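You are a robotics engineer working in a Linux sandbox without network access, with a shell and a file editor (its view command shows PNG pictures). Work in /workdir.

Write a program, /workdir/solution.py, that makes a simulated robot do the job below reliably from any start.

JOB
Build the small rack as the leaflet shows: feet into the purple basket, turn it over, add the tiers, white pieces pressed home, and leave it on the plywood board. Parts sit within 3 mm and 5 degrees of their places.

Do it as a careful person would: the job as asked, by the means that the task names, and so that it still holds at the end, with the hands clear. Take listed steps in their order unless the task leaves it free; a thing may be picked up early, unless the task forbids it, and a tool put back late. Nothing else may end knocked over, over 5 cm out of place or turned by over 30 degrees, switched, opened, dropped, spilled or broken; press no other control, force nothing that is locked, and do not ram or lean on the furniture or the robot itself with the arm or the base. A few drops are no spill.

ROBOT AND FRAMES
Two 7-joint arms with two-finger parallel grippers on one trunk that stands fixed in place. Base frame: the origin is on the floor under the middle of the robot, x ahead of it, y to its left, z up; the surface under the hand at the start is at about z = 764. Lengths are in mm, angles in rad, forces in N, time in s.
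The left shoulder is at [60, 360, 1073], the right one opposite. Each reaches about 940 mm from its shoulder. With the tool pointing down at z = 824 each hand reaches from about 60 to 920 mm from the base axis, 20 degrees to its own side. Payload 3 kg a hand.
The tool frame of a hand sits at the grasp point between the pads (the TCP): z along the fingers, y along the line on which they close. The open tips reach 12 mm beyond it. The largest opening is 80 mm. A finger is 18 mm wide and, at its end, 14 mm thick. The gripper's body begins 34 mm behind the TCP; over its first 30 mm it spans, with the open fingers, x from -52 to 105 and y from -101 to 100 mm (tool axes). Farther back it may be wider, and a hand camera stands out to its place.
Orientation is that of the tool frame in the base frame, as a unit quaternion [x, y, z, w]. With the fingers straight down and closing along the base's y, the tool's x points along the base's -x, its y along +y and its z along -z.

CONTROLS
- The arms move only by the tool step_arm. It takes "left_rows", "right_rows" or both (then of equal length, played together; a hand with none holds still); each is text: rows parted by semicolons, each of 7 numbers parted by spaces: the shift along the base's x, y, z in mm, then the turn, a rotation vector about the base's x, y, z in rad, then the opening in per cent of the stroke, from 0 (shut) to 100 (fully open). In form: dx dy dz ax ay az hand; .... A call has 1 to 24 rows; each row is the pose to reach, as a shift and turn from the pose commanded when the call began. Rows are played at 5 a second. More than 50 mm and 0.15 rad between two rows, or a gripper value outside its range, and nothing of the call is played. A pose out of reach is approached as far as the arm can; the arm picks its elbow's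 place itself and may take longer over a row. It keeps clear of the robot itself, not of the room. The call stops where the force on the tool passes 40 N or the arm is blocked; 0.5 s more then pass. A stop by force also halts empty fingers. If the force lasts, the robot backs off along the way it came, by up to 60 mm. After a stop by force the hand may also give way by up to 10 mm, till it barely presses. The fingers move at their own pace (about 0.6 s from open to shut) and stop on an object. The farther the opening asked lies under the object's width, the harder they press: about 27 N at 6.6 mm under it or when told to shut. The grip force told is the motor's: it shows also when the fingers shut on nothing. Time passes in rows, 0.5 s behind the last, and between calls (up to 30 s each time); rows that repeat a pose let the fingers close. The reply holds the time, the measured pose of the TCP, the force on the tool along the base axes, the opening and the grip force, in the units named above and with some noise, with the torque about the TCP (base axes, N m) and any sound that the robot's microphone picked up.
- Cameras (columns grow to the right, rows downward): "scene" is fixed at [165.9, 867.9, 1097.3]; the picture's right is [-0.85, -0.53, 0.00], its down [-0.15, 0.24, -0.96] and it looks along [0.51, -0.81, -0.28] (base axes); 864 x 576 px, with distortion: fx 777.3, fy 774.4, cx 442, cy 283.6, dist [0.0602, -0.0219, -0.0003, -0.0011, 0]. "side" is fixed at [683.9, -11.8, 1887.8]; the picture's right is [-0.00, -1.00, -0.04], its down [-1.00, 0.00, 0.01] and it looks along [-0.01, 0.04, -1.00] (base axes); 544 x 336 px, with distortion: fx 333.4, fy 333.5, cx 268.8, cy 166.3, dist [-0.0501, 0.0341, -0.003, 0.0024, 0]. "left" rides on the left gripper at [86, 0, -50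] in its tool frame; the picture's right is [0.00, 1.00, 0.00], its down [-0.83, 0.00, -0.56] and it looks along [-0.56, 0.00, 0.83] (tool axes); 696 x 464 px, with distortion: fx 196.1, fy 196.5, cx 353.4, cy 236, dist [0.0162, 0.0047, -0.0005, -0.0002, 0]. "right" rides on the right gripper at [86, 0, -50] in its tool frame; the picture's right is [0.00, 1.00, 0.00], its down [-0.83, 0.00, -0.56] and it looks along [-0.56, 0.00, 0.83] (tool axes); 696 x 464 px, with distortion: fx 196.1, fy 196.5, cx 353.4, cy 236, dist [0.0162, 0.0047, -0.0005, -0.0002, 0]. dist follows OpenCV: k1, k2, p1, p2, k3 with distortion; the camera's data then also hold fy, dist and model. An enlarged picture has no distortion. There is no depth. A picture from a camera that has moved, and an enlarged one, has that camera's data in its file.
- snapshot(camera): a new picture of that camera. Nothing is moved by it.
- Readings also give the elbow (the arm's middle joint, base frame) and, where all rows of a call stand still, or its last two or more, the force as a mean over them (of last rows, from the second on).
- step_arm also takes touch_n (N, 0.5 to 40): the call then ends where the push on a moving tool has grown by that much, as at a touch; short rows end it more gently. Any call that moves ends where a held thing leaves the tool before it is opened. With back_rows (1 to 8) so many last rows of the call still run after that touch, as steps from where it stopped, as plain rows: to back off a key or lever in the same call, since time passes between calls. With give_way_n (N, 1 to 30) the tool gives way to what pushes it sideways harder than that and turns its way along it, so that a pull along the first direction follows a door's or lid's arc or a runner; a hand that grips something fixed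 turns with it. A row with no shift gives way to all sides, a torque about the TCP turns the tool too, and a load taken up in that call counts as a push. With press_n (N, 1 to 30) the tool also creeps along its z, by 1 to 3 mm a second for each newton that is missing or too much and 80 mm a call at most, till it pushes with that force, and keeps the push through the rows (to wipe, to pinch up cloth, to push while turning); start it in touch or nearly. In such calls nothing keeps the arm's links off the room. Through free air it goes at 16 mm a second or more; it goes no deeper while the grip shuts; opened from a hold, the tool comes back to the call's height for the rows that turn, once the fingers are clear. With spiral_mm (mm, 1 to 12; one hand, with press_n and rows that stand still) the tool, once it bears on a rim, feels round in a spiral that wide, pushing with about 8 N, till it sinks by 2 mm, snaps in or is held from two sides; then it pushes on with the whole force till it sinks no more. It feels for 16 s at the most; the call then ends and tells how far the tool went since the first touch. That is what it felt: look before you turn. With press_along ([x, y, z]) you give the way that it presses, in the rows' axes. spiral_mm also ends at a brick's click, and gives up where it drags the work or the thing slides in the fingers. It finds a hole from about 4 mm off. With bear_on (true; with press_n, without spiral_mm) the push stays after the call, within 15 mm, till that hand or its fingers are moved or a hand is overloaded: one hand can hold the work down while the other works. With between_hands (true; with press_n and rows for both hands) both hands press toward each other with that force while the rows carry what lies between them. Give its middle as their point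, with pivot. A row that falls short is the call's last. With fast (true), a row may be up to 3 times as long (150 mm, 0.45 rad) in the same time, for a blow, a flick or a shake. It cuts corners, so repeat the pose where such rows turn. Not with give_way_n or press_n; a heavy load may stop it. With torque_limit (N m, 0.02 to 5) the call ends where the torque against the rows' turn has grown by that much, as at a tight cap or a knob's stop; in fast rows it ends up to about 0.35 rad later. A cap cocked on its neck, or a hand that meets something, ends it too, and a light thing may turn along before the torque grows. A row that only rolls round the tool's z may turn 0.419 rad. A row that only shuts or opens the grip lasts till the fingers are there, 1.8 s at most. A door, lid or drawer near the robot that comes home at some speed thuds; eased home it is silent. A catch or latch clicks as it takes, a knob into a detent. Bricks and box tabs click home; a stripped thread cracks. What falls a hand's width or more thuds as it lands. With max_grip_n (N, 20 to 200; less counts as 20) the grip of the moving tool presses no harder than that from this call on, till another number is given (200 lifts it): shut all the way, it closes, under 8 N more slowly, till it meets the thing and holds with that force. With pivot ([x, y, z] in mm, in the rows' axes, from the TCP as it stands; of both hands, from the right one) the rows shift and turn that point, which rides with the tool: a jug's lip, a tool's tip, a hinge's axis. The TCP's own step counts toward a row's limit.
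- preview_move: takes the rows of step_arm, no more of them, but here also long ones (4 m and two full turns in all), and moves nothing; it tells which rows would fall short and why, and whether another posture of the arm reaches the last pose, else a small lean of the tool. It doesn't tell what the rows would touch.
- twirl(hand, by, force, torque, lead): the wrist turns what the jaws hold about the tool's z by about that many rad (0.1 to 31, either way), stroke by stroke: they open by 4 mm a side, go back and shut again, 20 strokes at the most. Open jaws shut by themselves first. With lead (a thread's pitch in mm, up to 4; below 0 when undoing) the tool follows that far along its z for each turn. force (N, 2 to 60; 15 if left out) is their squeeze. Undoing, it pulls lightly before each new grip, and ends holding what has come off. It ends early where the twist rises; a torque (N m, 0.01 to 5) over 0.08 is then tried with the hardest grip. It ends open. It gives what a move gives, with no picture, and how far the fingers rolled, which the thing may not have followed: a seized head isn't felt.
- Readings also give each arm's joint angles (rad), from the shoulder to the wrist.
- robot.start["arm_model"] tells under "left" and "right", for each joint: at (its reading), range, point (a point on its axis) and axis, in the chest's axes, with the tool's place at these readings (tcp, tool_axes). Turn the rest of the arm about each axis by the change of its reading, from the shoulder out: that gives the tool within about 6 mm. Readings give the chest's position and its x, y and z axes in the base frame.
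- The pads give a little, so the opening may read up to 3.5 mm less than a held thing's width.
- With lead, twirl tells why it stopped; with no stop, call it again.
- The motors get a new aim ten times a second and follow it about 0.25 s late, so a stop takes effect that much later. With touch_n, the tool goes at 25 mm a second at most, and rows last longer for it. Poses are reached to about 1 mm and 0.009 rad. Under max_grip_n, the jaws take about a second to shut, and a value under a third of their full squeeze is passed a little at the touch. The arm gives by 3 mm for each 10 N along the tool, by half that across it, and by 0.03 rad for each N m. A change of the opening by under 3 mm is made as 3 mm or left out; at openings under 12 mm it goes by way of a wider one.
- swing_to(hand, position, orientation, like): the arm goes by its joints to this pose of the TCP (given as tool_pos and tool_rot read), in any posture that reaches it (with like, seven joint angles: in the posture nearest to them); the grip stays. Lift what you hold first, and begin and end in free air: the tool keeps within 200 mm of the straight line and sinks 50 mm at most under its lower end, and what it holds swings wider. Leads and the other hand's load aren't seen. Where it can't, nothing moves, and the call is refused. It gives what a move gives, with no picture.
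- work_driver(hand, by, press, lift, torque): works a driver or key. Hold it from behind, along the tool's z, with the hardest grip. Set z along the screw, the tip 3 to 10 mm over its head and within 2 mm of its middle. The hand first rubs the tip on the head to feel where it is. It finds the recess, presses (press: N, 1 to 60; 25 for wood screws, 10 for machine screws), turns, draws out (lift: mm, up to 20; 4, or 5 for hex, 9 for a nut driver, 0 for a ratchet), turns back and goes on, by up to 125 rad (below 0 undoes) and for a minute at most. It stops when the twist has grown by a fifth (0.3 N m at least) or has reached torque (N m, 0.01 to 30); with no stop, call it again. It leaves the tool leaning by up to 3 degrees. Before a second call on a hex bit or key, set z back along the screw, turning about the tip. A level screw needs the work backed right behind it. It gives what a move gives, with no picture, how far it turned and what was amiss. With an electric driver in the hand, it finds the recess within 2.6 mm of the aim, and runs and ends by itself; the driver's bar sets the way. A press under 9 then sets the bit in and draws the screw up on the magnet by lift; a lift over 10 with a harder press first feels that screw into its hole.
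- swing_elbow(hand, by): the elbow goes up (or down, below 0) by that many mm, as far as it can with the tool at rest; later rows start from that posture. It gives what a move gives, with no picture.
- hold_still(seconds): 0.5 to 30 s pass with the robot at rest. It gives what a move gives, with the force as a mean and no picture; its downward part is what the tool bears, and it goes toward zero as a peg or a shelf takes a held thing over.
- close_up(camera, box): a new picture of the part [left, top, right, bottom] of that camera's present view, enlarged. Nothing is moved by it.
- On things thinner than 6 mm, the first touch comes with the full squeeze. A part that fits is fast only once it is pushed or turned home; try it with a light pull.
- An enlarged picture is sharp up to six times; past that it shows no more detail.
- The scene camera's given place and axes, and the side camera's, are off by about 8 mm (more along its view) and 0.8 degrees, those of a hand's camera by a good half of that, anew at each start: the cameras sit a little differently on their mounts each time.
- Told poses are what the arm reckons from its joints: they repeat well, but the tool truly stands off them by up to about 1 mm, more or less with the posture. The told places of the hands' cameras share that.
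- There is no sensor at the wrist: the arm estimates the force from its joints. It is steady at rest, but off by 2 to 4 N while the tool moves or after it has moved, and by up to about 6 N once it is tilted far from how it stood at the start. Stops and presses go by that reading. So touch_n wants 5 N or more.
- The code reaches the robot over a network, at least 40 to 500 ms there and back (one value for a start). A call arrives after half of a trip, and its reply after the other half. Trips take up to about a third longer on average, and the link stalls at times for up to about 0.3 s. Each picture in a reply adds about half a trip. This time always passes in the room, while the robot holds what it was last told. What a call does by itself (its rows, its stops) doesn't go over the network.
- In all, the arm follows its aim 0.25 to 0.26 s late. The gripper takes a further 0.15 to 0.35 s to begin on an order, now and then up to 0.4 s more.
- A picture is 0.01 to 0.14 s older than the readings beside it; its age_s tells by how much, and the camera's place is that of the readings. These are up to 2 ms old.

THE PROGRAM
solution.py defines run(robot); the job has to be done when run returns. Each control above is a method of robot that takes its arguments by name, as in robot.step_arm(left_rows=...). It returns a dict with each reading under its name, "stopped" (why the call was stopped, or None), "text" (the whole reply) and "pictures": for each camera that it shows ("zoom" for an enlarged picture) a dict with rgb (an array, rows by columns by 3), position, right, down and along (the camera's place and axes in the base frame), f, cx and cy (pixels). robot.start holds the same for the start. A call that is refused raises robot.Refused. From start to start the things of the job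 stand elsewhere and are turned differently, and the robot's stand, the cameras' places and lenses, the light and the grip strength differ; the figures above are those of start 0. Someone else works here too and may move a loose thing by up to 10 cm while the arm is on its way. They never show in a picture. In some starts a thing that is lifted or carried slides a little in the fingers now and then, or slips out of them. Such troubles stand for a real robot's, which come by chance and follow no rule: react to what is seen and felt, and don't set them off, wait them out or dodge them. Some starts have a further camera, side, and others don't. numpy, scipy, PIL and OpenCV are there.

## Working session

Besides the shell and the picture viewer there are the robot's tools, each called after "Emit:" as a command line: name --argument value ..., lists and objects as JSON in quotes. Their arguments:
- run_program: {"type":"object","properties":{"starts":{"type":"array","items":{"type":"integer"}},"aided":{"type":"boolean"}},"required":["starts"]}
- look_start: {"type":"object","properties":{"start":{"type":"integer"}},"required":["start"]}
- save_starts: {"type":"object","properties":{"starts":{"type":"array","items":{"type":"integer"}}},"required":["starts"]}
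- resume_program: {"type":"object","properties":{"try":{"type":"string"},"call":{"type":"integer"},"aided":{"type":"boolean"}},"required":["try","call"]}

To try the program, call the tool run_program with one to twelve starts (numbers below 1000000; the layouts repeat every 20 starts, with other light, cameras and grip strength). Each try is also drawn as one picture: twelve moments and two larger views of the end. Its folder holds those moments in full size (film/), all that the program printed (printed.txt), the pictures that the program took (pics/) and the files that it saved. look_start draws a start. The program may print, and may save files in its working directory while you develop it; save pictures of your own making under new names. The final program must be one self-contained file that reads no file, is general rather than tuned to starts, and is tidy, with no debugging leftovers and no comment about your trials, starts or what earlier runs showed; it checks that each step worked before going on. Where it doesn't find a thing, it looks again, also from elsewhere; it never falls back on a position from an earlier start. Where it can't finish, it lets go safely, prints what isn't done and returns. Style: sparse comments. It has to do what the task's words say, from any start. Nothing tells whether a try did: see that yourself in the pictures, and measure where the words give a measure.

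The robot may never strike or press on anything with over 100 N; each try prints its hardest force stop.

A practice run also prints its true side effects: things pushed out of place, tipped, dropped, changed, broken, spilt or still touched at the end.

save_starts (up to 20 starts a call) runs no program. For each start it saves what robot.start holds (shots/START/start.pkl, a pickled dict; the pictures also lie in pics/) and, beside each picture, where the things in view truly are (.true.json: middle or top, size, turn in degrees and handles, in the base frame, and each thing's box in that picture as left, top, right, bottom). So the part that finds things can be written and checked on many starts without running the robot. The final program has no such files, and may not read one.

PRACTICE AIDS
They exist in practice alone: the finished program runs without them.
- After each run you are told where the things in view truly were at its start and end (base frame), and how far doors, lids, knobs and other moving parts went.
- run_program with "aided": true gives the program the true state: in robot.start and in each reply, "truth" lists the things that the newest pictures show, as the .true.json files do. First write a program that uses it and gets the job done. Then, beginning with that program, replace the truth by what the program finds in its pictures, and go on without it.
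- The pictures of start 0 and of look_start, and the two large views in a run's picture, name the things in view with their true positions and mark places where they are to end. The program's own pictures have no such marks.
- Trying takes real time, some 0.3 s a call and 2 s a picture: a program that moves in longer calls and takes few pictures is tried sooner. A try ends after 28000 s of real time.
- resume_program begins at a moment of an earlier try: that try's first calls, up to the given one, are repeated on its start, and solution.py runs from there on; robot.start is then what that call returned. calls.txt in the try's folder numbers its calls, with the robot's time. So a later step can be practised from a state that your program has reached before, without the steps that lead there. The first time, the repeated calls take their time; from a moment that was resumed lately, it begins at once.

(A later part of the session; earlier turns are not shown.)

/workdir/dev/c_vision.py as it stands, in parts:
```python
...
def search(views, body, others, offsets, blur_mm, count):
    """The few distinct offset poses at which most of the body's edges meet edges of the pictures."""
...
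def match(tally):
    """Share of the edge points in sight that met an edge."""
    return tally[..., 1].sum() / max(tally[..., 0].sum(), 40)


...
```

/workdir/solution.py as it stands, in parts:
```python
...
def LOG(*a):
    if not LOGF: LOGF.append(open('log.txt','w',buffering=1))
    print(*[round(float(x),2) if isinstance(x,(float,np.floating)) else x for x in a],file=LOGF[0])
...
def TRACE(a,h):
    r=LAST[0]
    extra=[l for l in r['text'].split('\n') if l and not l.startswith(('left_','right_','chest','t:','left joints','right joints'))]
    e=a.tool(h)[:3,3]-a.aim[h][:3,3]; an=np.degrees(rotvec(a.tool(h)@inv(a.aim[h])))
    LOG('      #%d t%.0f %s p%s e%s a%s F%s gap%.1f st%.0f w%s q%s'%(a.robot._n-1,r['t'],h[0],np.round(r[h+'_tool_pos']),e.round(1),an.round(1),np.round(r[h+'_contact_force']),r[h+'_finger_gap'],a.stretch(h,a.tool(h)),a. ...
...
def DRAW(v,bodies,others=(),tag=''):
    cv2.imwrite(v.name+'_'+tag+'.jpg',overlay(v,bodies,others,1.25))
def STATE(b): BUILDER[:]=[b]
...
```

```bash
cd /workdir; cat dev/b_shapes.py dev/b_models.py
```

```text
# ---------------------------------------------------------------- the parts' shapes


def faces(corners):
    return np.unique(ConvexHull(corners).equations.round(5), axis=0)


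def within(planes, points, skin=0.0):
    return (points @ planes[:, :3].T + planes[:, 3]).max(1) < skin


class Shape:
    """Edges to look for, the convex solids that may hide them, and the ways to grip them."""

    def __init__(self, colour=None):
        self.colour = colour
        self.points, self.tangents = np.zeros((0, 3)), np.zeros((0, 3))
        self.rods, self.solids, self.hulls, self.windows, self.grips = [], [], [], [], []
        self.cavity = None

    def add(self, points, tangents):
        self.points = np.vstack([self.points, points])
        self.tangents = np.vstack([self.tangents, unit(np.broadcast_to(tangents, points.shape))])

    def line(self, a, b, count):
        a, b = np.array(a, float), np.array(b, float)
        self.add(a + np.outer((np.arange(count) + 0.5) / count, b - a), b - a)

    def outline(self, corners, counts):
        for a, b, count in zip(corners, np.roll(corners, -1, 0), counts):
            self.line(a, b, count)

    def oval(self, centre, u, v, count, span=(0, 360)):
        a = np.radians(span[0] + (np.arange(count) + 0.5) / count * (span[1] - span[0]))
        c, s = np.cos(a)[:, None], np.sin(a)[:, None]
        self.add(np.array(centre) + c * u + s * v, c * v - s * u)

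    def ring(self, x, y, z, r, count=16):
        self.oval((x, y, z), r * EX, r * EY, count)

    def solid(self, corners):
        corners = np.array(corners, float)
        self.solids.append(faces(corners))
        self.hulls.append(corners[ConvexHull(corners).vertices])

    def block(self, xs, ys, zs):
        self.solid(list(product(xs, ys, zs)))

    def rod(self, x, y, z0, z1, r, count):
        a = np.arange(12) * np.pi / 6
        self.solid([(x + r * np.cos(t), y + r * np.sin(t), z) for t in a for z in (z0, z1)])
        self.rods.append((x, y, z0, z1, r, count))

    def grip(self, point, closing, approach, depth, width, cost, tilts=(0,), seats=False):
        """Grips on one spot, both ways round and tilted about the line on which the fingers close."""
        frame = pose(point, np.array([np.cross(closing, approach), closing, approach]).T)
        for yaw, tilt in product((0, 180), tilts):
            T = frame @ turn("z", yaw) @ turn("y", -tilt) @ shift(z=depth - 0.1 * abs(tilt))
            self.grips.append(Grip(T, width, cost + 0.6 * abs(tilt), seats))

    def edges(self, eye):
        """Edge points and their directions for an eye at this place."""
        points, tangents = [self.points], [self.tangents]
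        for x, y, z0, z1, r, count in self.rods:
            towards = np.arctan2(eye[1] - y, eye[0] - x)
            half = np.arccos(min(1.0, r / max(np.hypot(eye[0] - x, eye[1] - y), 1e-6)))
            z = z0 + (np.arange(count) + 0.5) / count * (z1 - z0)
            for a in (towards - half, towards + half):
                points.append(np.c_[np.full(count, x + r * np.cos(a)), np.full(count, y + r * np.sin(a)), z])
                tangents.append(np.tile(EZ, (count, 1)))
        return np.vstack(points), np.vstack(tangents)

    @cached_property
    def cavity_faces(self):
        return faces(self.cavity)

    def solid_only(self, flags, points, skin):
        return flags if self.cavity is None else flags & ~within(self.cavity_faces, points, -skin)

    def contains(self, points, skin=0.0):
        return self.solid_only(np.any([within(planes, points, skin) for planes in self.solids], 0), points, skin)

    def hides(self, eye, points, skin=0.25):
        """Which points lie behind or inside this shape, seen from the eye."""
        hidden = np.zeros(len(points), bool)
        rays = points - eye
        for planes in self.solids:
            start = planes[:, :3] @ eye + planes[:, 3] + skin
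            slope = rays @ planes[:, :3].T
            t = -start / np.where(np.abs(slope) < 1e-9, 1e-9, slope)
            enter = np.where(slope < 0, t, 0).max(1)
            leave = np.where(slope >= 0, t, 1).min(1)
            hidden |= np.maximum(enter, 0) < np.minimum(leave, 1)
        return self.solid_only(hidden, points, 1.0)

    @cached_property
    def cloud(self):
        """Points spread through the shape."""
        corners = np.vstack(self.hulls)
        points = lattice(*zip(corners.min(0), corners.max(0)), pitch=3)
        return np.vstack([points[self.contains(points, 0.5)], corners, self.points])


Grip = namedtuple("Grip", "T width cost seats")

COLOURS = ("purple", "pink", "blue")
SOCKET_X, SOCKET_Y = 85.0, 52.0
BOSS, TUB, PEG = 27.0, 46.0, 11.0
POST = {"foot": 45.0, "side": 75.0, "handle": 22.0}
RAIL = {"foot": 34.0, "side": 72.0, "handle": 44.0}
RAIL_GRIP_DEPTH = {"foot": 0.0, "side": 3.5, "handle": 5.0}


def octagon(a, b, cut, z):
    return np.array([(a, b - cut, z), (a - cut, b, z), (cut - a, b, z), (-a, b - cut, z),
                     (-a, cut - b, z), (cut - a, -b, z), (a - cut, -b, z), (a, cut - b, z)], float)


def basket_shape(colour):
    """Origin in the middle of the rim's top, x along the basket, z out of it."""
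    s = Shape(colour)
    for i in (-1, 1):
        for j in (-1, 1):
            x, y = i * SOCKET_X, j * SOCKET_Y
            s.rod(x, y, -BOSS, 0, 9.35, 5)
            s.ring(x, y, 0, 6.6)
            s.ring(x, y, -BOSS, 5.65, 12)
            s.ring(x, y, 0.3 - BOSS, 9.3)
            outward = np.degrees(np.arctan2(j, i))
            s.oval((x, y, -0.4), 9.35 * EX, 9.35 * EY, 8, (outward - 70, outward + 70))
        for z in (-1.6, -10.0):
            s.line((-76, 61.55 * i, z), (76, 61.55 * i, z), 22)
            s.line((94.55 * i, -43, z), (94.55 * i, 43, z), 14)
    mouth, floor = octagon(77.9, 53.9, 16.8, 0), octagon(72.2, 48.05, 14.5, -TUB)
    s.outline(mouth, [3, 18, 3, 12] * 2)
    s.outline(floor, [3, 18, 3, 12] * 2)
    s.solid(np.vstack([octagon(80, 56, 17, -0.01), floor]))
    s.solid(np.vstack([octagon(94.5, 61.5, 8, -1.6), octagon(94.5, 61.5, 8, -10), octagon(91.5, 58.5, 8, 0)]))
    s.cavity = np.vstack([mouth + 2 * EZ, octagon(70.2, 46, 14, 2 - TUB)])
    add_basket_grips(s)
    return s


def add_basket_grips(s):
    cosine, sine = np.cos(np.radians(9)), np.sin(np.radians(9))
    for out, along, rim, floor, width, cost in ((EY, EX, 55.5, 48, 16, 0), (EX, EY, 84, 76, 26, 25)):
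        for way in (out, -out):
            for offset in (0, -30, 30) if cost == 0 else (0,):
                s.grip(rim * way + offset * along - 8 * EZ, cosine * way - sine * EZ, -sine * way - cosine * EZ, 0,
                       width, cost + 0.5 * abs(offset), (-20, 0, 20), seats=True)
            s.grip(floor * way - TUB / 2 * EZ, EZ, -way, 0, TUB, 20, (-20, 0, 20))
    for i, j in product((-1, 1), repeat=2):
        s.grip((i * SOCKET_X, j * SOCKET_Y, -BOSS), unit(i * EX - j * EY), EZ, 2, 19, 25)


def piece_shape(kind):
    """Origin midway between the shoulders of the lower pegs, x along the piece, z up its posts."""
    s = Shape("white")
    post, rail = POST[kind], RAIL[kind]
    add_piece_grips(s, kind)
    for x in (-SOCKET_Y, SOCKET_Y):
        s.rod(x, 0, 0, post, 7.55, int(post / 5))
        s.ring(x, 0, 0.6, 7.55)
        s.ring(x, 0, post - 0.6, 7.55)
        s.rod(x, 0, -7, 0, 4.4, 3)
        s.ring(x, 0, 0.2 - PEG, 2.9, 8)
        if kind == "side":
            s.rod(x, 0, post, post + 7, 4.4, 3)
            s.ring(x, 0, post + PEG - 0.2, 2.9, 8)
    if kind == "handle":
        arch = [(51.2 * np.cos(a), 17.2 + 26.8 * np.sin(a)) for a in np.linspace(0, np.pi, 13)]
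        s.solid([(x, y, z) for x, z in arch + [(-45, 3.9), (45, 3.9)] for y in (-3.05, 3.05)])
        s.windows = [(0, 22, 12), (-16, 21, 9), (16, 21, 9)]
        for y in (-3.05, 3.05):
            s.oval((0, y, 17.2), 51.2 * EX, 26.8 * EZ, 24, (18, 162))
            s.oval((0, y, 15.7), 29.4 * EX, 16.2 * EZ, 12, (20, 160))
            s.line((-43, y, 3.9), (43, y, 3.9), 16)
            s.line((-24, y, 15.1), (24, y, 15.1), 8)
        return s
    s.block((-45, 45), (-1.25, 1.25), (3.3, rail))
    s.block((-45, 45), (-3, 3), (rail - (7 if kind == "side" else 4), rail))
    s.block((-45, 45), (-3, 3), (3.3, 5.8))
    s.windows = [(x, 18.1, 10.4) for x in (-29, 0, 29)]
    if kind == "side":
        s.windows = [(0, 36.1, 24.8)] + [(x, z, 7.4) for x in (-35, 35) for z in (19, 53)]
    for j in (-1, 1):
        s.line((-43, 3 * j, rail), (43, 3 * j, rail), 16)
        s.line((-43, 3 * j, 3.3), (43, 3 * j, 3.3), 16)
        for x, z, r in s.windows:
            s.oval((x, 1.25 * j, z), r * EX, r * EZ, 4 * int(r / 4.9))
    return s


def add_piece_grips(s, kind):
    post, rail, depth = POST[kind], RAIL[kind], RAIL_GRIP_DEPTH[kind]
    for x in (0, -14, 14):
        s.grip((x, 0, rail), EY, -EZ, depth, 6, 0.8 * abs(x), (-28, -14, 0, 7, 14, 21, 28, 40), seats=True)
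        s.grip((1.5 * x, 0, 3.3), EY, EZ, 2, 6, 10, (-25, 0, 25))
    for face in (EY, -EY):
        for x in (0, -14, 14) if kind == "handle" else (0, -28, 28):
            s.grip((x, 0, (rail + 3.3) / 2), EZ, face, -8.5, rail - 3.3, 0, (-15, 0, 15, 30))
    stubs = [(-10.3, -1, 9)] + {"foot": [(post, 1, 15)], "side": [(post + 10.3, 1, 9)], "handle": []}[kind]
    for x in (-SOCKET_Y, SOCKET_Y):
        s.grip((x, 0, post / 2), EY, -np.sign(x) * EX, 0, 15, 15, (-40, -20, 0, 20, 40))
        for face in (EY, -EY) if kind != "handle" else ():
            s.grip((x, 0, 18), EX, face, -15.2, 15, 50)
        for z, outward, width in stubs:
            for face in (EY, -EY):
                s.grip((x, 0, z), EX, face, -8.5, width, 15, (-15, 0, 15))
            s.grip((x, 0, z - 9 * outward), EX, -outward * EZ, -12, width, 20, (-15, 0, 15))


def hand_shape(gap):
    s = Shape()
    for j in (-1, 1):
        inner = j * max(gap / 2 - 0.3, 0)
        s.block((-10.5, 10.5), (inner, inner + j * 15.5), (-14, 13.5))
        s.solid([(x, inner + j * y, z) for x in (-12, 12) for y, z in ((1, -10), (16, -6), (1, -36), (30, -36))])
    s.block((-33, 33), (-103, 103), (-130, -33))
    return s


SHAPES = {**{colour: basket_shape(colour) for colour in COLOURS}, **{kind: piece_shape(kind) for kind in POST}}


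class Body:
    """Rigid group of shapes; its pose is in the base frame, or in the tool frame of the hand that holds it."""

    def __init__(self, name, T, members=None):
        self.name, self.T = name, T
        self.members = members or [(SHAPES[name], np.eye(4))]
        self.hand = self.grip = self.step = None
        self.lost = self.fallen = self.jammed = False

    def world(self, tools=None):
        return self.T if self.hand is None else tools[self.hand] @ self.T

    def hides(self, view, points):
        T, hidden = self.world(view.tools), np.zeros(len(points), bool)
        for shape, place in self.members:
            back = inv(T @ place)
            hidden |= shape.hides(apply(back, view.eye), apply(back, points))
        return hidden

    def contains(self, points):
        return np.any([shape.contains(apply(inv(self.T @ place), points)) for shape, place in self.members], 0)

    def edges(self, view):
        """Edge points for this view, their directions and their colours."""
        T, parts = self.world(view.tools), []
        for shape, place in self.members:
            points, tangents = shape.edges(apply(inv(T @ place), view.eye))
            parts.append((apply(place, points), tangents @ place[:3, :3].T, [shape.colour] * len(points)))
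        return [np.concatenate(column) for column in zip(*parts)]

    def hulls(self, tools=None, colour=None):
        T = self.world(tools)
        return [apply(T @ place, hull) for shape, place in self.members for hull in shape.hulls
                if colour in (None, shape.colour)]

    def corners(self, tools=None):
        return np.vstack(self.hulls(tools))

    def bounds(self):
        """Lowest and highest corner of the body's box, in its own frame."""
        corners = np.vstack([apply(place, hull) for shape, place in self.members for hull in shape.hulls])
        return np.array([corners.min(0), corners.max(0)])

    def middle(self, tools=None):
        return apply(self.world(tools), self.bounds().mean(0))

    def cloud(self):
        return np.vstack([apply(self.T @ place, shape.cloud) for shape, place in self.members])

    def grips(self):
        return [grip._replace(T=place @ grip.T, seats=grip.seats and k == 0)
                for k, (shape, place) in enumerate(self.members) for grip in shape.grips]
```

```bash
cd /workdir; cat > final.py <<'EOF'
import re
parts="a_geom b_shapes b_models c_vision c2_find c3_fallen d_arms e_room f_bench g_handle h_build".split()
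text="".join(open("dev/%s.py"%p).read() for p in parts)
lines=[l for l in text.split("\n") if not re.match(r"\s*(LOG|DRAW|TRACE|STATE)\(",l)]
out="\n".join(lines).rstrip()+"\n"
open("solution.py","w").write(out)
compile(out,"solution.py","exec")
print(len(lines),"lines")
for i,l in enumerate(lines):
    if len(l)>120: print("long",i+1,len(l),l.strip()[:70])
    if re.search(r"LOG|DRAW|TRACE|STATE|truth|open\(|pickle",l): print("left",i+1,l)
EOF
python final.py; python -m pyflakes solution.py 2>&1 | head; cat dev/c_vision.py
```

```text
1905 lines
long 1772 124 option = cheapest((self.effort(hand, T, 40, self.clearance(hand, relie
python3.13: No module named pyflakes


# ---------------------------------------------------------------- fitting shapes to pictures

HUES = {"purple": (280, 24), "pink": (338, 17), "blue": (211, 18), "wood": (29, 13)}


class Lens:
    """A camera's data as told, with corrections for its mount and its colour cast."""

    def __init__(self, picture, tool=None):
        self.picture = {key: value for key, value in picture.items() if key != "rgb"}
        self.size = np.array(picture["rgb"].shape[1::-1], float)
        self.mount = None if tool is None else inv(tool) @ told_pose(picture)
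        self.fix = np.eye(4)
        colours = picture["rgb"].reshape(-1, 3) + 1.0
        low, high = np.percentile(colours.min(1), [65, 95])
        pale = colours[(colours.min(1) >= low) & (colours.min(1) <= high)]
        cast = np.median(pale / pale.mean(1, keepdims=True), 0)
        self.gains = (np.array([179, 168, 163]) / cast / np.median(pale.mean(1))).astype(np.float32)


def told_pose(picture):
    u, _, vt = np.linalg.svd(np.array([picture["right"], picture["down"], picture["along"]], float).T)
    return pose(picture["position"], u @ vt)


def pixels(picture, points):
    """Picture positions of points given in the camera's axes."""
    x, y = (points[..., i] / np.maximum(points[..., 2], 1e-3) for i in (0, 1))
    if picture.get("dist") is not None:
        k1, k2, p1, p2, k3 = picture["dist"]
        r2 = np.minimum(x * x + y * y, 8.0)
        radial = 1 + r2 * (k1 + r2 * (k2 + r2 * k3))
        x, y = (x * radial + 2 * p1 * x * y + p2 * (r2 + 2 * x * x),
                y * radial + 2 * p2 * x * y + p1 * (r2 + 2 * y * y))
    return np.stack([picture["f"] * x + picture["cx"], picture.get("fy", picture["f"]) * y + picture["cy"]], -1)


def sample(image, uv, outside=0.0):
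    uv = np.clip(uv, -1e4, 1e4).astype(np.float32)
    return cv2.remap(image, uv[..., 0], uv[..., 1], cv2.INTER_LINEAR, borderValue=(outside,) * 4)


def remembered(method):
    def recall(self, *arguments):
        if (method, arguments) not in self.memory:
            self.memory[method, arguments] = method(self, *arguments)
        return self.memory[method, arguments]
    return recall


class View:
    def __init__(self, picture, lens, tools, gaps):
        self.picture, self.lens, self.tools = picture, lens, tools
        self.rgb = picture["rgb"] * lens.gains
        self.told = told_pose(picture)
        self.hands = [Body(hand, tools[hand], [(hand_shape(gaps[hand]), np.eye(4))]) for hand in tools]
        rgb = cv2.GaussianBlur(self.rgb, (0, 0), 0.8)
        total = rgb.sum(2) + 40
        self.features = np.dstack([1.5 * np.sqrt(total / 765), (rgb[..., 0] - rgb[..., 1]) / total,
                                   (rgb[..., 2] - rgb[..., 1]) / total])
        self.memory = {}

    @property
    def T(self):
        return self.told @ self.lens.fix

    @property
    def eye(self):
        return self.T[:3, 3]

    def project(self, points):
        return pixels(self.picture, apply(inv(self.T), points))

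    def covers(self, points, border=3):
        local = apply(inv(self.T), points)
        uv = pixels(self.picture, local)
        size = np.array(self.rgb.shape[1::-1])
        return (local[..., 2] > 15) & np.all((uv > border) & (uv < size - 1 - border), -1)

    @remembered
    def tint(self, colour, slack=0):
        """How much each pixel has of this colour, from 0 to 1."""
        rgb = cv2.GaussianBlur(self.rgb / 255, (0, 0), 0.7)
        hue, saturation, value = cv2.split(cv2.cvtColor(rgb, cv2.COLOR_RGB2HSV))
        if colour == "white":
            return np.clip(np.minimum((0.36 - saturation) / 0.16, (value - 0.16) / 0.1), 0, 1)
        middle, width = HUES[colour]
        off = np.abs((hue - middle + 180) % 360 - 180)
        return np.clip(np.min([(width + slack - off) / 5, (saturation - 0.22) / 0.12, (value - 0.08) / 0.06], 0), 0, 1)

    @remembered
    def near_colour(self, colour):
        return cv2.dilate(np.float32(self.tint(colour, 22) > 0.1), np.ones((7, 7), np.uint8))

    def coloured(self, uv, colours):
        """Which of these places in the picture have their colour close by."""
        return np.any([(sample(self.near_colour(colour), uv[None])[0] > 0.5) & (colours == colour)
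                       for colour in set(colours)], 0)

    def visible_edges(self, body, others):
        """The body's edge points in sight (in its own frame), their normals in the picture and their colours."""
        points, tangents, colours = body.edges(self)
        T = body.world(self.tools)
        keep = np.nonzero(self.covers(apply(T, points)))[0]
        for blocker in [body] + [b for b in others if b is not body and not b.lost] + self.hands:
            if len(keep):
                keep = keep[~blocker.hides(self, apply(T, points[keep]))]
        points, tangents = points[keep], tangents[keep]
        along = self.project(apply(T, points + 0.3 * tangents)) - self.project(apply(T, points))
        return points, unit(along)[:, ::-1] * [1, -1], colours[keep]

    def contrast(self, uv, normals, reach):
        """Places and strengths of the picture's edges along each normal."""
        steps = np.arange(-reach - 1, reach + 1.01, 0.5)
        line = sample(self.features, uv[:, None] + steps[None, :, None] * normals[:, None], np.nan)
        g = np.nan_to_num(np.linalg.norm(line[:, 2:] - line[:, :-2], axis=2))
        before, at, after = g[:, :-2], g[:, 1:-1], g[:, 2:]
        peak = (at > before) & (at >= after) & (before > 0) & (after > 0)
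        place = steps[2:-2] + np.clip(0.25 * (before - after) / np.minimum(before - 2 * at + after, -1e-9), -0.5, 0.5)
        return place, peak * at ** 2 / (at ** 2 + 0.03 ** 2)

    @remembered
    def ridges(self, colour, blur):
        """Strength of the edges of this colour for eight directions, spread by so many pixels."""
        dx, dy = (cv2.Sobel(self.features, cv2.CV_32F, *d, scale=1 / 8) for d in ((1, 0), (0, 1)))
        xx, xy, yy = (dx * dx).sum(2), (dx * dy).sum(2), (dy * dy).sum(2)
        maps = []
        for a in np.arange(8, dtype=np.float32) * np.pi / 4:
            g = np.maximum((xx - yy) * np.cos(a) + 2 * xy * np.sin(a) - 0.5 * (xx + yy), 0)
            g *= self.near_colour(colour) / (xx + yy + 0.03 ** 2)
            maps.append(cv2.GaussianBlur(g, (0, 0), blur) - cv2.blur(g, (8 * blur + 5,) * 2))
        return np.array(maps, np.float16)


def grid(**ranges):
    """Pose offsets: for each named axis (x, y, z in mm; rx, ry, rz in degrees) a reach and a step."""
    axes = [np.arange(-ranges[k][0], ranges[k][0] + 1e-6, ranges[k][1]) if k in ranges else np.zeros(1)
            for k in ("x", "y", "z", "rx", "ry", "rz")]
    return np.stack(np.meshgrid(*axes, indexing="ij"), -1).reshape(-1, 6) * np.r_[1, 1, 1, [np.pi / 180] * 3]


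def scatter(count, mm, degrees):
    """Pose offsets spread at random over all six axes."""
    return np.random.default_rng(0).normal(size=(count, 6)) * np.repeat([mm, np.radians(degrees)], 3)


def search(views, body, others, offsets, blur_mm, count):
    """The few distinct offset poses at which most of the body's edges meet edges of the pictures."""
    turns = Rotation.from_rotvec(offsets[:, 3:]).as_matrix().astype(np.float32)
    score = np.zeros(len(offsets))
    for view in views:
        edges = view.visible_edges(body, others)
        if len(edges[0]) < 10:
            continue
        stride = 1 + len(edges[0]) // 260
        points, normals, colours = (column[::stride] for column in edges)
        points, local = np.float32(points), inv(view.T) @ body.world(view.tools)
        blur = int(np.clip(blur_mm * view.picture["f"] / np.median(apply(local, points)[:, 2]) + 0.5, 1, 6))
        names, kinds = np.unique(colours, return_inverse=True)
        maps = np.concatenate([view.ridges(name, blur) for name in names])
        bins = 8 * kinds + np.round(np.arctan2(normals[:, 1], normals[:, 0]) * 8 / np.pi).astype(int) % 8
        for k in range(0, len(offsets), 2000):
            moved = points @ turns[k:k + 2000].transpose(0, 2, 1) + offsets[k:k + 2000, None, :3]
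            u, v = np.moveaxis(np.round(pixels(view.picture, apply(local, moved))), -1, 0)
            inside = (u >= 0) & (v >= 0) & (u < maps.shape[2]) & (v < maps.shape[1])
            found = maps[bins, np.where(inside, v, 0).astype(int), np.where(inside, u, 0).astype(int)]
            score[k:k + 2000] += (found * inside).sum(1, dtype=float) * stride
    poses = []
    while len(poses) < count and score.max() > -np.inf:
        best = offsets[score.argmax()]
        poses.append(body.T @ twist(best))
        score[np.linalg.norm((offsets - best) * np.r_[1, 1, 1, 60, 60, 60], axis=1) < 3.1 * blur_mm] = -np.inf
    return poses


def fit(views, bodies, spreads, others=(), lenses=(), widths=(4.0, 2.5, 1.5, 1.0)):
    """Adjusts the bodies' poses (and the lenses' mounts) till their edges lie on those of the pictures.

    A spread says how far each axis (mm, degrees) is expected to change. Returns for each body and view
    how many edge points were in sight and how many of them met an edge."""
    others = list(bodies) + [b for b in others if b not in bodies]
    starts = [b.T for b in bodies] + [np.eye(4)] * len(lenses)
    spread = np.array(list(spreads) + [(5, 5, 5, 0.5, 0.5, 0.5)] * len(lenses), float)
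    prior = 0.25 / (spread * np.r_[1, 1, 1, [np.pi / 180] * 3]).ravel() ** 2
    tally = np.zeros((len(bodies), len(views), 2))
    for width in widths:
        matches = []
        for i, body in enumerate(bodies):
            for j, view in enumerate(views):
                points, normals, colours = view.visible_edges(body, others)
                if len(points) >= 5:
                    uv = view.project(apply(body.world(view.tools), points))
                    place, strength = view.contrast(uv, normals, round(3 * width + 1))
                    if width < 2:
                        strength *= view.coloured(uv, colours)[:, None]
                    matches.append((i, j, points, normals, uv, place, strength))
        for _ in range(3):
            now = [b.T for b in bodies] + [lens.fix for lens in lenses]
            H = np.diag(prior)
            pull = -prior * np.concatenate([untwist(inv(a) @ b) for a, b in zip(starts, now)])
            for i, j, points, normals, uv, place, strength in matches:
                view = views[j]
                local = inv(view.T) @ bodies[i].world(view.tools)
                seen = apply(local, points)
                miss = place - ((pixels(view.picture, seen) - uv) * normals).sum(1)[:, None]
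                vote = strength * np.exp(-0.5 * (miss / (1.3 * width)) ** 2)
                best = (np.arange(len(points)), vote.argmax(1))
                miss, weight = miss[best], vote[best] / (1 + (miss[best] / width) ** 2)
                tally[i, j] = len(points), ((np.abs(miss) < 1.3) & (strength[best] > 0.15)).sum()
                slope = np.c_[normals, -(normals * seen[:, :2]).sum(1) / seen[:, 2]] * view.picture["f"] / seen[:, 2:]
                J = np.zeros((len(points), len(prior)))
                own = slope @ local[:3, :3]
                J[:, 6 * i:6 * i + 6] = np.c_[own, np.cross(points, own)]
                if view.lens in lenses:
                    k = 6 * (len(bodies) + lenses.index(view.lens))
                    J[:, k:k + 6] = -np.c_[slope, np.cross(seen, slope)]
                H = H + 0.2 * J.T @ (J * weight[:, None])
                pull = pull + 0.2 * J.T @ (weight * miss)
            step = np.linalg.solve(H, pull).reshape(-1, 6)
            for body, v in zip(bodies, step):
                body.T = body.T @ twist(v)
            for lens, v in zip(lenses, step[len(bodies):]):
                lens.fix = lens.fix @ twist(v)
    return tally


def match(tally):
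    """Share of the edge points in sight that met an edge."""
    return tally[..., 1].sum() / max(tally[..., 0].sum(), 40)


def locate(views, body, others, offsets, spread, blur_mm=1.0, count=3):
    """Sets the body to the best of the fits that begin at likely offsets; returns its match."""
    trials = []
    for body.T in [body.T] + search(views, body, others, offsets, blur_mm, count):
        trials.append((match(fit(views, [body], [spread], others)), body.T))
    share, body.T = max(trials, key=lambda trial: trial[0] + 0.05 * (trial is trials[0]))
    return share
```

```bash
cd /workdir; cat dev/c2_find.py dev/c3_fallen.py; cat show.sh; cat dev/dry.py dev/mock.py dev/load.py
```

```text
# ---------------------------------------------------------------- finding things by their colour

BOARD = (840.0, 330.0)


class Chart:
    """Level grid of cells around a point."""

    def __init__(self, middle, reach, cell):
        self.cell = cell
        counts = np.ceil(np.broadcast_to(reach, 2) / cell).astype(int)
        self.corner = np.asarray(middle[:2], float) - counts * cell
        self.xy = self.corner + cell * np.stack(np.meshgrid(*(np.arange(2 * n + 1) for n in counts)), -1)
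        self.shape = self.xy.shape[:2]

    def cells(self, points):
        return (np.asarray(points)[..., :2] - self.corner) / self.cell

    def fill(self, image, points, value):
        outline = cv2.convexHull(np.round(self.cells(points) * 8).astype(np.int32))
        return cv2.fillConvexPoly(image, outline, value, shift=3)

    def shadow(self, view, body, z):
        """The cells at height z that lie in line with the body, seen from the camera."""
        image, eye = np.zeros(self.shape, np.float32), view.eye
        for hull in body.hulls(view.tools):
            depth = eye[2] - hull[:, 2:]
            if depth.min() > 5:
                self.fill(image, eye + (hull - eye) * (eye[2] - z) / depth, 1.0)
        return image

    def colour(self, view, colour, z):
        """The colour's share in each cell at height z, and whether the camera sees that cell."""
        points = np.dstack([self.xy, np.full(self.shape, z)])
        seen = view.covers(points)
        coarse = points[::3, ::3]
        hidden = np.any([hand.hides(view, coarse.reshape(-1, 3)) for hand in view.hands], 0).reshape(coarse.shape[:2])
        seen &= ~hidden.repeat(3, 0).repeat(3, 1)[:self.shape[0], :self.shape[1]]
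        return sample(view.tint(colour), view.project(points)) * seen, seen.astype(np.float32)

    def mean_colour(self, views, colour, z):
        share, seen = np.sum([self.colour(view, colour, z) for view in views], 0)
        return share / np.maximum(seen, 1)

    def peaks(self, score, least, spacing, most):
        score, found = score.copy(), []
        while len(found) < most and score.max() > least:
            found.append(np.unravel_index(score.argmax(), self.shape))
            score[np.linalg.norm(self.xy - self.xy[found[-1]], axis=2) < spacing] = -np.inf
        return found


def mean_over(chart, image, size, T):
    """For each cell, the image's mean over a rectangle of this size and this pose about the cell."""
    window = Chart((0, 0), np.abs(box(*size, T)[:, :2]).max(0), chart.cell)
    kernel = window.fill(np.zeros(window.shape, np.float32), box(*size, T), 1.0)
    return cv2.filter2D(image, -1, kernel / kernel.sum(), borderType=cv2.BORDER_CONSTANT)


def best_heading(score_at, yaws):
    scores = np.array([score_at(turn("z", yaw)) for yaw in yaws])
    return scores.max(0), yaws[scores.argmax(0)]


def find_board(views, near, z):
    """The pose of the board that lies under this point, and how clearly it stands out."""
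    chart = Chart(near, 900, 5.0)
    wood = sum(chart.mean_colour(views, colour, z) for colour in HUES)
    framed = np.add(BOARD, 60)
    gain = framed.prod() / (framed.prod() - np.prod(BOARD))
    score, yaw = best_heading(lambda T: gain * (mean_over(chart, wood, BOARD, T) - mean_over(chart, wood, framed, T)),
                              np.arange(0, 180, 2))
    offset, angle = chart.xy - near[:2], np.radians(yaw)
    across = offset[..., 1] * np.cos(angle) - offset[..., 0] * np.sin(angle)
    score[(np.abs(across) > BOARD[1] / 2) | (np.linalg.norm(offset, axis=2) > BOARD[0] / 2)] = 0
    best = np.unravel_index(score.argmax(), chart.shape)
    return shift(*chart.xy[best], z) @ turn("z", yaw[best]), score[best]


def match_outline(views, colour, near, rests, reach, yaws):
    """The resting pose near this point whose outline covers that colour best, and how well it does."""
    z = np.mean([apply(rest, np.vstack(SHAPES[colour].hulls))[:, 2].mean() for rest in rests])
    chart, window = Chart(near, 150 + reach, 3.0), Chart(near, 150, 3.0)
    layers = [(view, *chart.colour(view, colour, z)) for view in views]
    layers = [layer for layer in layers if layer[2].mean() > 0.2]
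    best, best_score = None, 0.0
    for rest in rests if layers else []:
        for yaw in yaws:
            body, sums = Body(colour, shift(*near[:2]) @ turn("z", yaw) @ rest), 0
            for view, share, seen in layers:
                inside = window.shadow(view, body, z)
                around = cv2.dilate(inside, np.ones((9, 9), np.uint8)) - inside
                sums = sums + np.array([cv2.matchTemplate(image, part / max(part.sum(), 1), cv2.TM_CCORR)
                                        for part in (inside, around) for image in (share, seen)])
            score = sums[0] / np.maximum(sums[1], 0.7) - sums[2] / np.maximum(sums[3], 0.01)
            row, column = np.unravel_index(score.argmax(), score.shape)
            if score[row, column] > best_score:
                slide = chart.corner - window.corner + chart.cell * np.array([column, row])
                best, best_score = shift(*slide) @ body.T, score[row, column]
    return best, best_score


def find_basket(views, colour, near, reach, rests):
    chart = Chart(near, reach, 6.0)
    patch = cv2.GaussianBlur(chart.mean_colour(views, colour, np.mean([rest[2, 3] for rest in rests])), (0, 0), 6)
    guesses = [match_outline(views, colour, chart.xy[peak], rests, 45, np.arange(0, 180, 7.5))
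               for peak in chart.peaks(patch, 0.2, 110, 3)]
    return sorted((guess for guess in guesses if guess[1] > 0.3), key=lambda guess: -guess[1])


def find_standing(views, board, z):
    """Poses of the thin white upright things on the board, clearest first."""
    chart = Chart(board[:3, 3], np.abs(box(*BOARD, pose(R=board[:3, :3]))[:, :2]).max(0) + 30, 2.0)
    share, seen = np.moveaxis(np.array([chart.colour(view, "white", z + 5) for view in views]), 1, 0)
    white = (np.where(seen > 0, share, 1).min(0) + share.sum(0) / np.maximum(seen.sum(0), 1)) / 2 * seen.max(0)

    def ridge(T):
        flanks = [mean_over(chart, white, (100, 12), T @ shift(y=y)) for y in (-16, 16)]
        ends = [mean_over(chart, white, (12, 5), T @ shift(x=x)) for x in (-70, 70)]
        return mean_over(chart, white, (116, 5), T) - np.maximum(*flanks) - 0.1 * sum(ends)

    score, yaw = best_heading(ridge, np.arange(0, 180, 3))
    score *= chart.fill(np.zeros(chart.shape, np.float32), box(*np.subtract(BOARD, 30), board), 1.0)
    poses = []
    while score.max() > 0.15 and len(poses) < 14:
        peak = np.unravel_index(score.argmax(), chart.shape)
        poses.append(shift(*chart.xy[peak], z) @ turn("z", yaw[peak]))
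        chart.fill(score, box(220, 36, poses[-1]), 0.0)
    return poses


# ---------------------------------------------------------------- finding things in any attitude

FREE = (5, 5, 5, 5, 5, 5)


def silhouette(view, hulls, spread=5):
    image = np.zeros(view.rgb.shape[:2], np.uint8)
    for hull in hulls:
        ahead = hull[apply(inv(view.T), hull)[:, 2] > 5]
        if len(ahead) > 2:
            cv2.fillConvexPoly(image, cv2.convexHull(np.clip(view.project(ahead), -9e3, 9e3).astype(np.int32)), 1)
    return cv2.dilate(image, np.ones((spread, spread), np.uint8)) > 0


def evidence(view, colour, known, board):
    """For each pixel, how much it speaks for (1) or against (-1) a further thing of this colour."""
    share = view.tint(colour)
    hiding = silhouette(view, [hull for body in known for hull in body.hulls(view.tools)])
    explained = silhouette(view, [hull for body in known for hull in body.hulls(view.tools, colour)])
    if colour == "white":
        tiles = lattice(*[(30 - size / 2, size / 2 - 30) for size in BOARD], (0, 0), pitch=60)
        explained |= ~hiding & ~silhouette(view, [box(56, 56, board @ pose(p)) for p in tiles])
    votes = share * np.where(explained, 0.2, 1) - (1 - share) * np.where(hiding, 0.4, 1)
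    return np.float32(votes * ~silhouette(view, [hull for hand in view.hands for hull in hand.hulls()]))


def depth_behind(view, known):
    """For each pixel, the distance beyond which a known thing is in the way."""
    depths = np.full(view.rgb.shape[:2], 2000, np.float32)
    for hull in (hull for body in known for hull in body.hulls(view.tools)):
        np.minimum(depths, np.linalg.norm(hull - view.eye, axis=1).max(), depths, where=silhouette(view, [hull], 1))
    return depths


class Volume:
    """How much each small cube around a spot looks, from all sides, like part of an unknown thing."""

    cell = 4.0

    def __init__(self, views, colour, known, board, near, reach):
        self.low = np.r_[near[:2] - reach, board[2, 3] - 12]
        size = np.ceil(np.array([2 * reach, 2 * reach, 360]) / self.cell).astype(int)
        self.votes = np.zeros(size, np.float32)
        floor = self.low + self.cell * np.moveaxis(np.indices((size[0], size[1], 1)), 0, -1)[:, :, 0]
        for view in views:
            image = np.dstack([evidence(view, colour, known, board), depth_behind(view, known)])
            for k in range(size[2]):
                layer = floor + k * self.cell * EZ
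                vote, depth = np.moveaxis(sample(image, view.project(layer)), -1, 0)
                hidden = (depth > 0) & (np.linalg.norm(layer - view.eye, axis=2) > depth)
                self.votes[:, :, k] += np.where(hidden, -0.15, vote) / len(views)
        self.votes[:, :, 0] = -1

    def mean_at(self, votes, points, centres, turns):
        at = points @ turns.as_matrix().transpose(0, 2, 1) + centres[:, None]
        index = np.clip(np.round((at - self.low) / self.cell).astype(int), 0, np.subtract(votes.shape, 1))
        return votes[tuple(np.moveaxis(index, -1, 0))].mean(1)

    def likely_poses(self, shape, count):
        """Distinct poses in which the shape fills the likely cubes best, by hill climbing from random ones."""
        rng, points = np.random.default_rng(0), shape.cloud
        for x, z, r in shape.windows:
            points = points[np.hypot(points[:, 0] - x, points[:, 2] - z) > r + 1]
        middle = points.mean(0)
        points = rng.choice(points, 160) - middle
        soft = gaussian_filter(self.votes, 1.3)
        weights = np.float64(gaussian_filter(np.maximum(self.votes, 0) ** 2, 5)).ravel() ** 3 + 1e-30
        seeds = rng.choice(len(weights), 30000, p=weights / weights.sum())
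        centres = self.low + self.cell * np.c_[np.unravel_index(seeds, soft.shape)]
        turns = Rotation.from_quat(rng.normal(size=(len(seeds), 4)))
        scores = np.concatenate([self.mean_at(soft, points, centres[k:k + 5000], turns[k:k + 5000])
                                 for k in range(0, len(seeds), 5000)])
        best = np.argsort(-scores)[:200]
        for stride in np.geomspace(9, 1, 20):
            steps = rng.normal(size=(len(best), 24, 6)) * stride * np.repeat([1, 0.025], 3)
            steps[:, 0] = 0
            steps, parents = steps.reshape(-1, 6), best.repeat(24)
            centres, turns = centres[parents] + steps[:, :3], Rotation.from_rotvec(steps[:, 3:]) * turns[parents]
            scores = self.mean_at(soft if stride > 4 else self.votes, points, centres, turns)
            best = scores.reshape(-1, 24).argmax(1) + 24 * np.arange(len(best))
        poses = []
        for k in best[np.argsort(-scores[best])]:
            T = pose(centres[k], turns[k].as_matrix()) @ shift(*-middle)
            if len(poses) < count and scores[k] > 0 and not any(alike(T, other, 14, 18) for other in poses):
                poses.append(T)
        return poses


def find_anyhow(views, thing, known, board, near, reach, hints):
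    """The match and pose of the best sighting of a thing that may lie in any way near this point."""
    def settled(T):
        trial = Body(thing.name, T, thing.members)
        trial.T = search(views, trial, known, scatter(6000, 5, 5), 3.0, 1)[0]
        share = locate(views, trial, known, scatter(3000, 2.5, 2.5), FREE, 1.5, 1)
        points = trial.cloud()[::7]
        buried = [body.contains(points) for body in known if not body.hand] + [points[:, 2] < board[2, 3] - 12]
        return share * (np.any(buried, 0).mean() < (0.15 if thing.name in POST else 0.025)), trial.T

    shape, place = ([member for member in thing.members if member[0].colour != "white"] or thing.members)[-1]
    volume = Volume(views, shape.colour, known, board, near, reach)
    trials = [(0.0, thing.T)] + [settled(T) for T in [T @ inv(place) for T in volume.likely_poses(shape, 10)] + hints]
    LOG("  trials", thing.name, np.round([trial[0] for trial in trials[1:]], 2))
    middle = shift(z=np.vstack(shape.hulls)[:, 2].mean())
    for _, T in sorted(trials, key=lambda trial: -trial[0])[:2]:
        trials += [settled(T), settled(T @ place @ middle @ turn("x", 180) @ inv(place @ middle))]
    return max(trials, key=first)
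# show.sh run [first-line]: the log of a run without the routine lines
grep -v -E "^      #|  push|^calibrate|^piece|^choose|^gap|^overview|^board|^  trials" runs/$1/log.txt | grep -v -E "^(confirm .* (0\.[7-9][0-9]?|1\.0) v|held .*\[(0\.[89][0-9]?|1\.)\] v|misfit .* 0\.[7-9][0-9]? 0\.[7-9])" | sed -e 's/stopped in row/row/; s/; the commanded pose.*//; s/the force on the tool changed by as much as was asked/touch/' | cut -c1-${2:-150}
# kinematic dry run: perception is replaced by the true layout
exec(open('/workdir/dev/load.py').read())
exec(open('/workdir/dev/mock.py').read().split("os.makedirs")[0])
os.makedirs('/workdir/tmp/mock',exist_ok=True); os.chdir('/workdir/tmp/mock')
def DRAW(*a): pass
def locate(*a,**k): return 1.0
def fit(v,b,*a,**k): return np.ones((len(b),len(v),2))*100
WORST=[0]; PICKS=[]
_play=Arms.play
def play(s,h,*p,**k):
    WORST[0]=max(WORST[0],max(s.stretch(h,T) for T in subdivide(s.aim[h],list(p),20,5)))
    s.robot.now[h+'_finger_gap']=max(5,s.opening[h])
    return _play(s,h,*p,**k)
Arms.play=play
Arms.close_up=lambda s,c,p: type('V',(),dict(name=''))()
_pick=Builder.pick
def pick(s,t,w):
    PICKS.append('%s%s%+d/%d'%(w.hand[0].upper(),t.name[:2],t.T[1,3]-s.board[1,3],lean(t.T@w.grip.T@DOWN))); _pick(s,t,w)
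Builder.pick=pick
_ho=Builder.hand_over
def ho(s,t,g,W):
    a=t.hand; b=OTHER[a]; V=W@t.T@g.T
    PICKS.append('<HO %s z%s w%s | z%s w%s>'%(W[:3,3].round(),W[:3,2].round(1),s.arms.wrist_angles(a,W).round(),V[:3,2].round(1),s.arms.wrist_angles(b,V).round())); _ho(s,t,g,W)
Builder.hand_over=ho
def survey(s):
    s.board=shift(*BOARDS[n],772)@turn('z',90); s.things=true_bodies(n)
    s.ground=Relief.ground(s.board,s.things[3:])
Builder.survey=survey
def push(s,h,home,l):
    s.arms.play(h,home); return 0.0
Builder.push=push
if __name__=='__main__':
  for n in map(int,sys.argv[1:]):
    WORST[0]=0; PICKS.clear(); b=Builder(Robot(n)); t=time.time()
    b.build(); b.wind_up()
    print(n,BOARDS[n],b.report()[:17],'site',(b.rack.T[:2,3]-BOARDS[n]).round(),'worst %.0f'%WORST[0],' '.join(PICKS),'t%.0f'%(time.time()-t))
import pickle,sys,runpy,numpy as np,os
from scipy.spatial.transform import Rotation as Ro
class Robot:
    class Refused(Exception): pass
    def __init__(s,n):
        s.start=pickle.load(open('/workdir/shots/%d/start.pkl'%n,'rb')); s.now={k:v for k,v in s.start.items() if k!='pictures'}; s._n=0
    def rep(s): s._n+=1; return dict(s.now,text='',stopped=None,pictures={})
    def step_arm(s,**k):
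        for h in ('left','right'):
            if h+'_rows' in k:
                r=np.array([[float(x) for x in q.split()] for q in k[h+'_rows'].split(';')]); assert len(r)<=24
                s.now[h+'_tool_pos']=list(np.array(s.now[h+'_tool_pos'])+r[-1,:3]); s.now[h+'_tool_rot']=list((Ro.from_rotvec(r[-1,3:6])*Ro.from_quat(s.now[h+'_tool_rot'])).as_quat())
        return s.rep()
    def swing_elbow(s,**k): return s.rep()
    def hold_still(s,**k): return s.rep()
    def snapshot(s,camera): return dict(s.rep(),pictures={camera:s.start['pictures'][camera]})
    def close_up(s,camera,box): return dict(s.rep(),pictures={'zoom':s.start['pictures'][camera]})
os.makedirs('/workdir/tmp/mock',exist_ok=True); os.chdir('/workdir/tmp/mock')
runpy.run_path('/workdir/solution.py')['run'](Robot(int(sys.argv[1])))
import pickle,sys,json,glob,os
for f in ('a_geom','b_shapes','b_models','c_vision','c2_find','c3_fallen','d_arms','e_room','f_bench','g_handle','h_build','dbg'):
    exec(compile(open('/workdir/dev/%s.py'%f).read(),f+'.py','exec'))
Arms.view_of=_view_of
def loadview(path,lens=None):
    d=pickle.load(open(path,'rb'))
    if lens is None:
        lens=Lens(d['picture']); lens.fix=d['fix']; lens.gains=d.get('gains',lens.gains)
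    v=View(d['picture'],lens,d['tools'],d['gaps']); v.name=os.path.basename(path)[:-4]; v.cam=d['cam']; v.board=d.get('board'); v.truth=d.get('truth')
    v.things=[]
    for n,T,h,m,*lost in d.get('things',[]):
        col=iter(COLOURS if n=='purple' else [n])
        b=Body(n,T,[(SHAPES[next(col) if k=='basket' else k],p) for k,p in m]); b.hand=h; b.lost=bool(lost and lost[0]); v.things.append(b)
    return v
class FakeRobot:
    def __init__(s,n): s.start=pickle.load(open('/workdir/shots/%d/start.pkl'%n,'rb'))
BOARDS={0:(685,60),1:(585,110),2:(635,210),3:(635,160),5:(635,160),6:(635,160),9:(635,160),4:(585,210),8:(585,210),7:(535,260),10:(735,210),11:(585,60),12:(685,210),18:(685,210),13:(635,110),14:(585,160),15:(585,160),16:(735,110),17:(685,160),19:(685,160)}
def true_bodies(n):
    x,y=BOARDS[n%20]
    d=[Body('purple',shift(x+20,y,772)@turn('z',90)@turn('x',180)),Body('pink',shift(x-88,y+275,818)@turn('z',90)),Body('blue',shift(x-88,y-275,818)@turn('z',90))]
    for k,dy in (('foot',175),('handle',235),('side',295),('side',355)):
        for s in (1,-1): d.append(Body(k,shift(x+80,y+dy*s,784)))
    return d
def start_views(n):
    r=FakeRobot(n); a=Arms(r)
    return a,{c:a.view_of(c,p) for c,p in r.start['pictures'].items()}
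```

```bash
cd /workdir; sh show.sh 018_start1 130 | tail -14; echo; sh show.sh 018_start13 130 | tail -14; ls runs/018_start1/*sight* | tail -3; ls runs/018_start13/*sight* | tail -3; grep -n "INJECT" runs/018_start1/log.txt runs/018_start13/log.txt; wc -l runs/018_start1/calls.txt runs/018_start13/calls.txt
```

```text
TROUBLE no hand can get at the handle part heard: snap
review purple [503.5 67.7 844.4 | 90.7 -0.2 0.2] 0.9
sight handle [513.4 197.3 782.2 | -0.3 0.2 -97.0] 0.93 v133_left
sight handle [513.8 197.5 781.5 | -0.2 -0.2 -93.8] 0.88 v137_left
TROUBLE no hand can get at the handle part heard: snap
review purple [503.7 67.6 844.4 | 90.8 -0.2 0.2] 0.91
sight handle [513.7 197.3 782.2 | -0.3 0.0 -96.6] 0.93 v141_left
sight handle [513.6 197.7 781.9 | -0.3 0.2 -93.3] 0.87 v145_left
TROUBLE no hand can get at the handle part heard: snap
review purple [503.5 67.4 844.4 | 90.8 -0.2 0.3] 0.91
sight handle [513.6 197.1 781.6 | 179.8 0.3 95.4] 0.93 v149_left
sight handle [513.6 197.7 782.4 | -0.2 0.1 -95.0] 0.88 v153_left
TROUBLE no hand can get at the handle part heard: snap
end 1281.8 2661

sight side [871.2 209.1 864.9 | 79.2 6.1 151.0] 0.32 v146_left
review purple [552.4 67.6 844.1 | -88.9 -0.1 -0.0] 0.86
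review blue [548.0 -165.1 818.2 | 90.2 -0.4 -0.1] 0.91
sight side [812.7 198.1 794.6 | 99.5 -8.7 -49.8] 0.44 v150_left
sight side [826.6 195.7 778.3 | 94.5 -6.0 -33.2] 0.35 v154_left
review purple [551.6 68.4 844.1 | -88.8 0.1 -0.1] 0.68
review blue [548.0 -165.1 818.2 | 90.2 -0.4 -0.1] 0.0
sight side [752.4 403.9 842.3 | 84.5 -4.9 146.6] 0.37 v158_left
sight side [757.3 394.2 848.2 | 89.1 1.0 150.9] 0.18 v162_left
review purple [551.8 67.5 844.2 | -88.9 -0.0 -0.2] 0.81
review blue [547.4 -165.8 817.9 | 90.1 -0.0 -0.1] 0.89
sight side [502.9 -321.3 821.0 | 37.3 83.7 36.3] 0.18 v166_right
TROUBLE the side part was not found again heard: snap
end 1374.7 2661
runs/018_start1/v147_left_sight.jpg
runs/018_start1/v151_left_sight.jpg
runs/018_start1/v155_left_sight.jpg
runs/018_start13/v160_left_sight.jpg
runs/018_start13/v164_left_sight.jpg
runs/018_start13/v168_right_sight.jpg
runs/018_start1/log.txt:206:INJECT drop side [501.6 -20.3 888.8 | -0.0 -0.2 -0.7]
runs/018_start1/log.txt:401:INJECT drop blue [505.6 -135.5 1087.0 | 90.2 -0.2 0.1]
runs/018_start1/log.txt:464:INJECT drop handle [501.6 150.8 1093.7 | 0.5 0.2 0.4]
runs/018_start13/log.txt:143:INJECT drop purple [637.9 1.0 940.1 | 103.5 52.3 -172.2]
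runs/018_start13/log.txt:282:INJECT drop pink [573.5 263.0 991.6 | 90.3 0.0 0.2]
runs/018_start13/log.txt:345:INJECT drop side [550.2 151.9 991.4 | 0.5 -0.2 -0.1]
  536 runs/018_start1/calls.txt
  508 runs/018_start13/calls.txt
 1044 total
```

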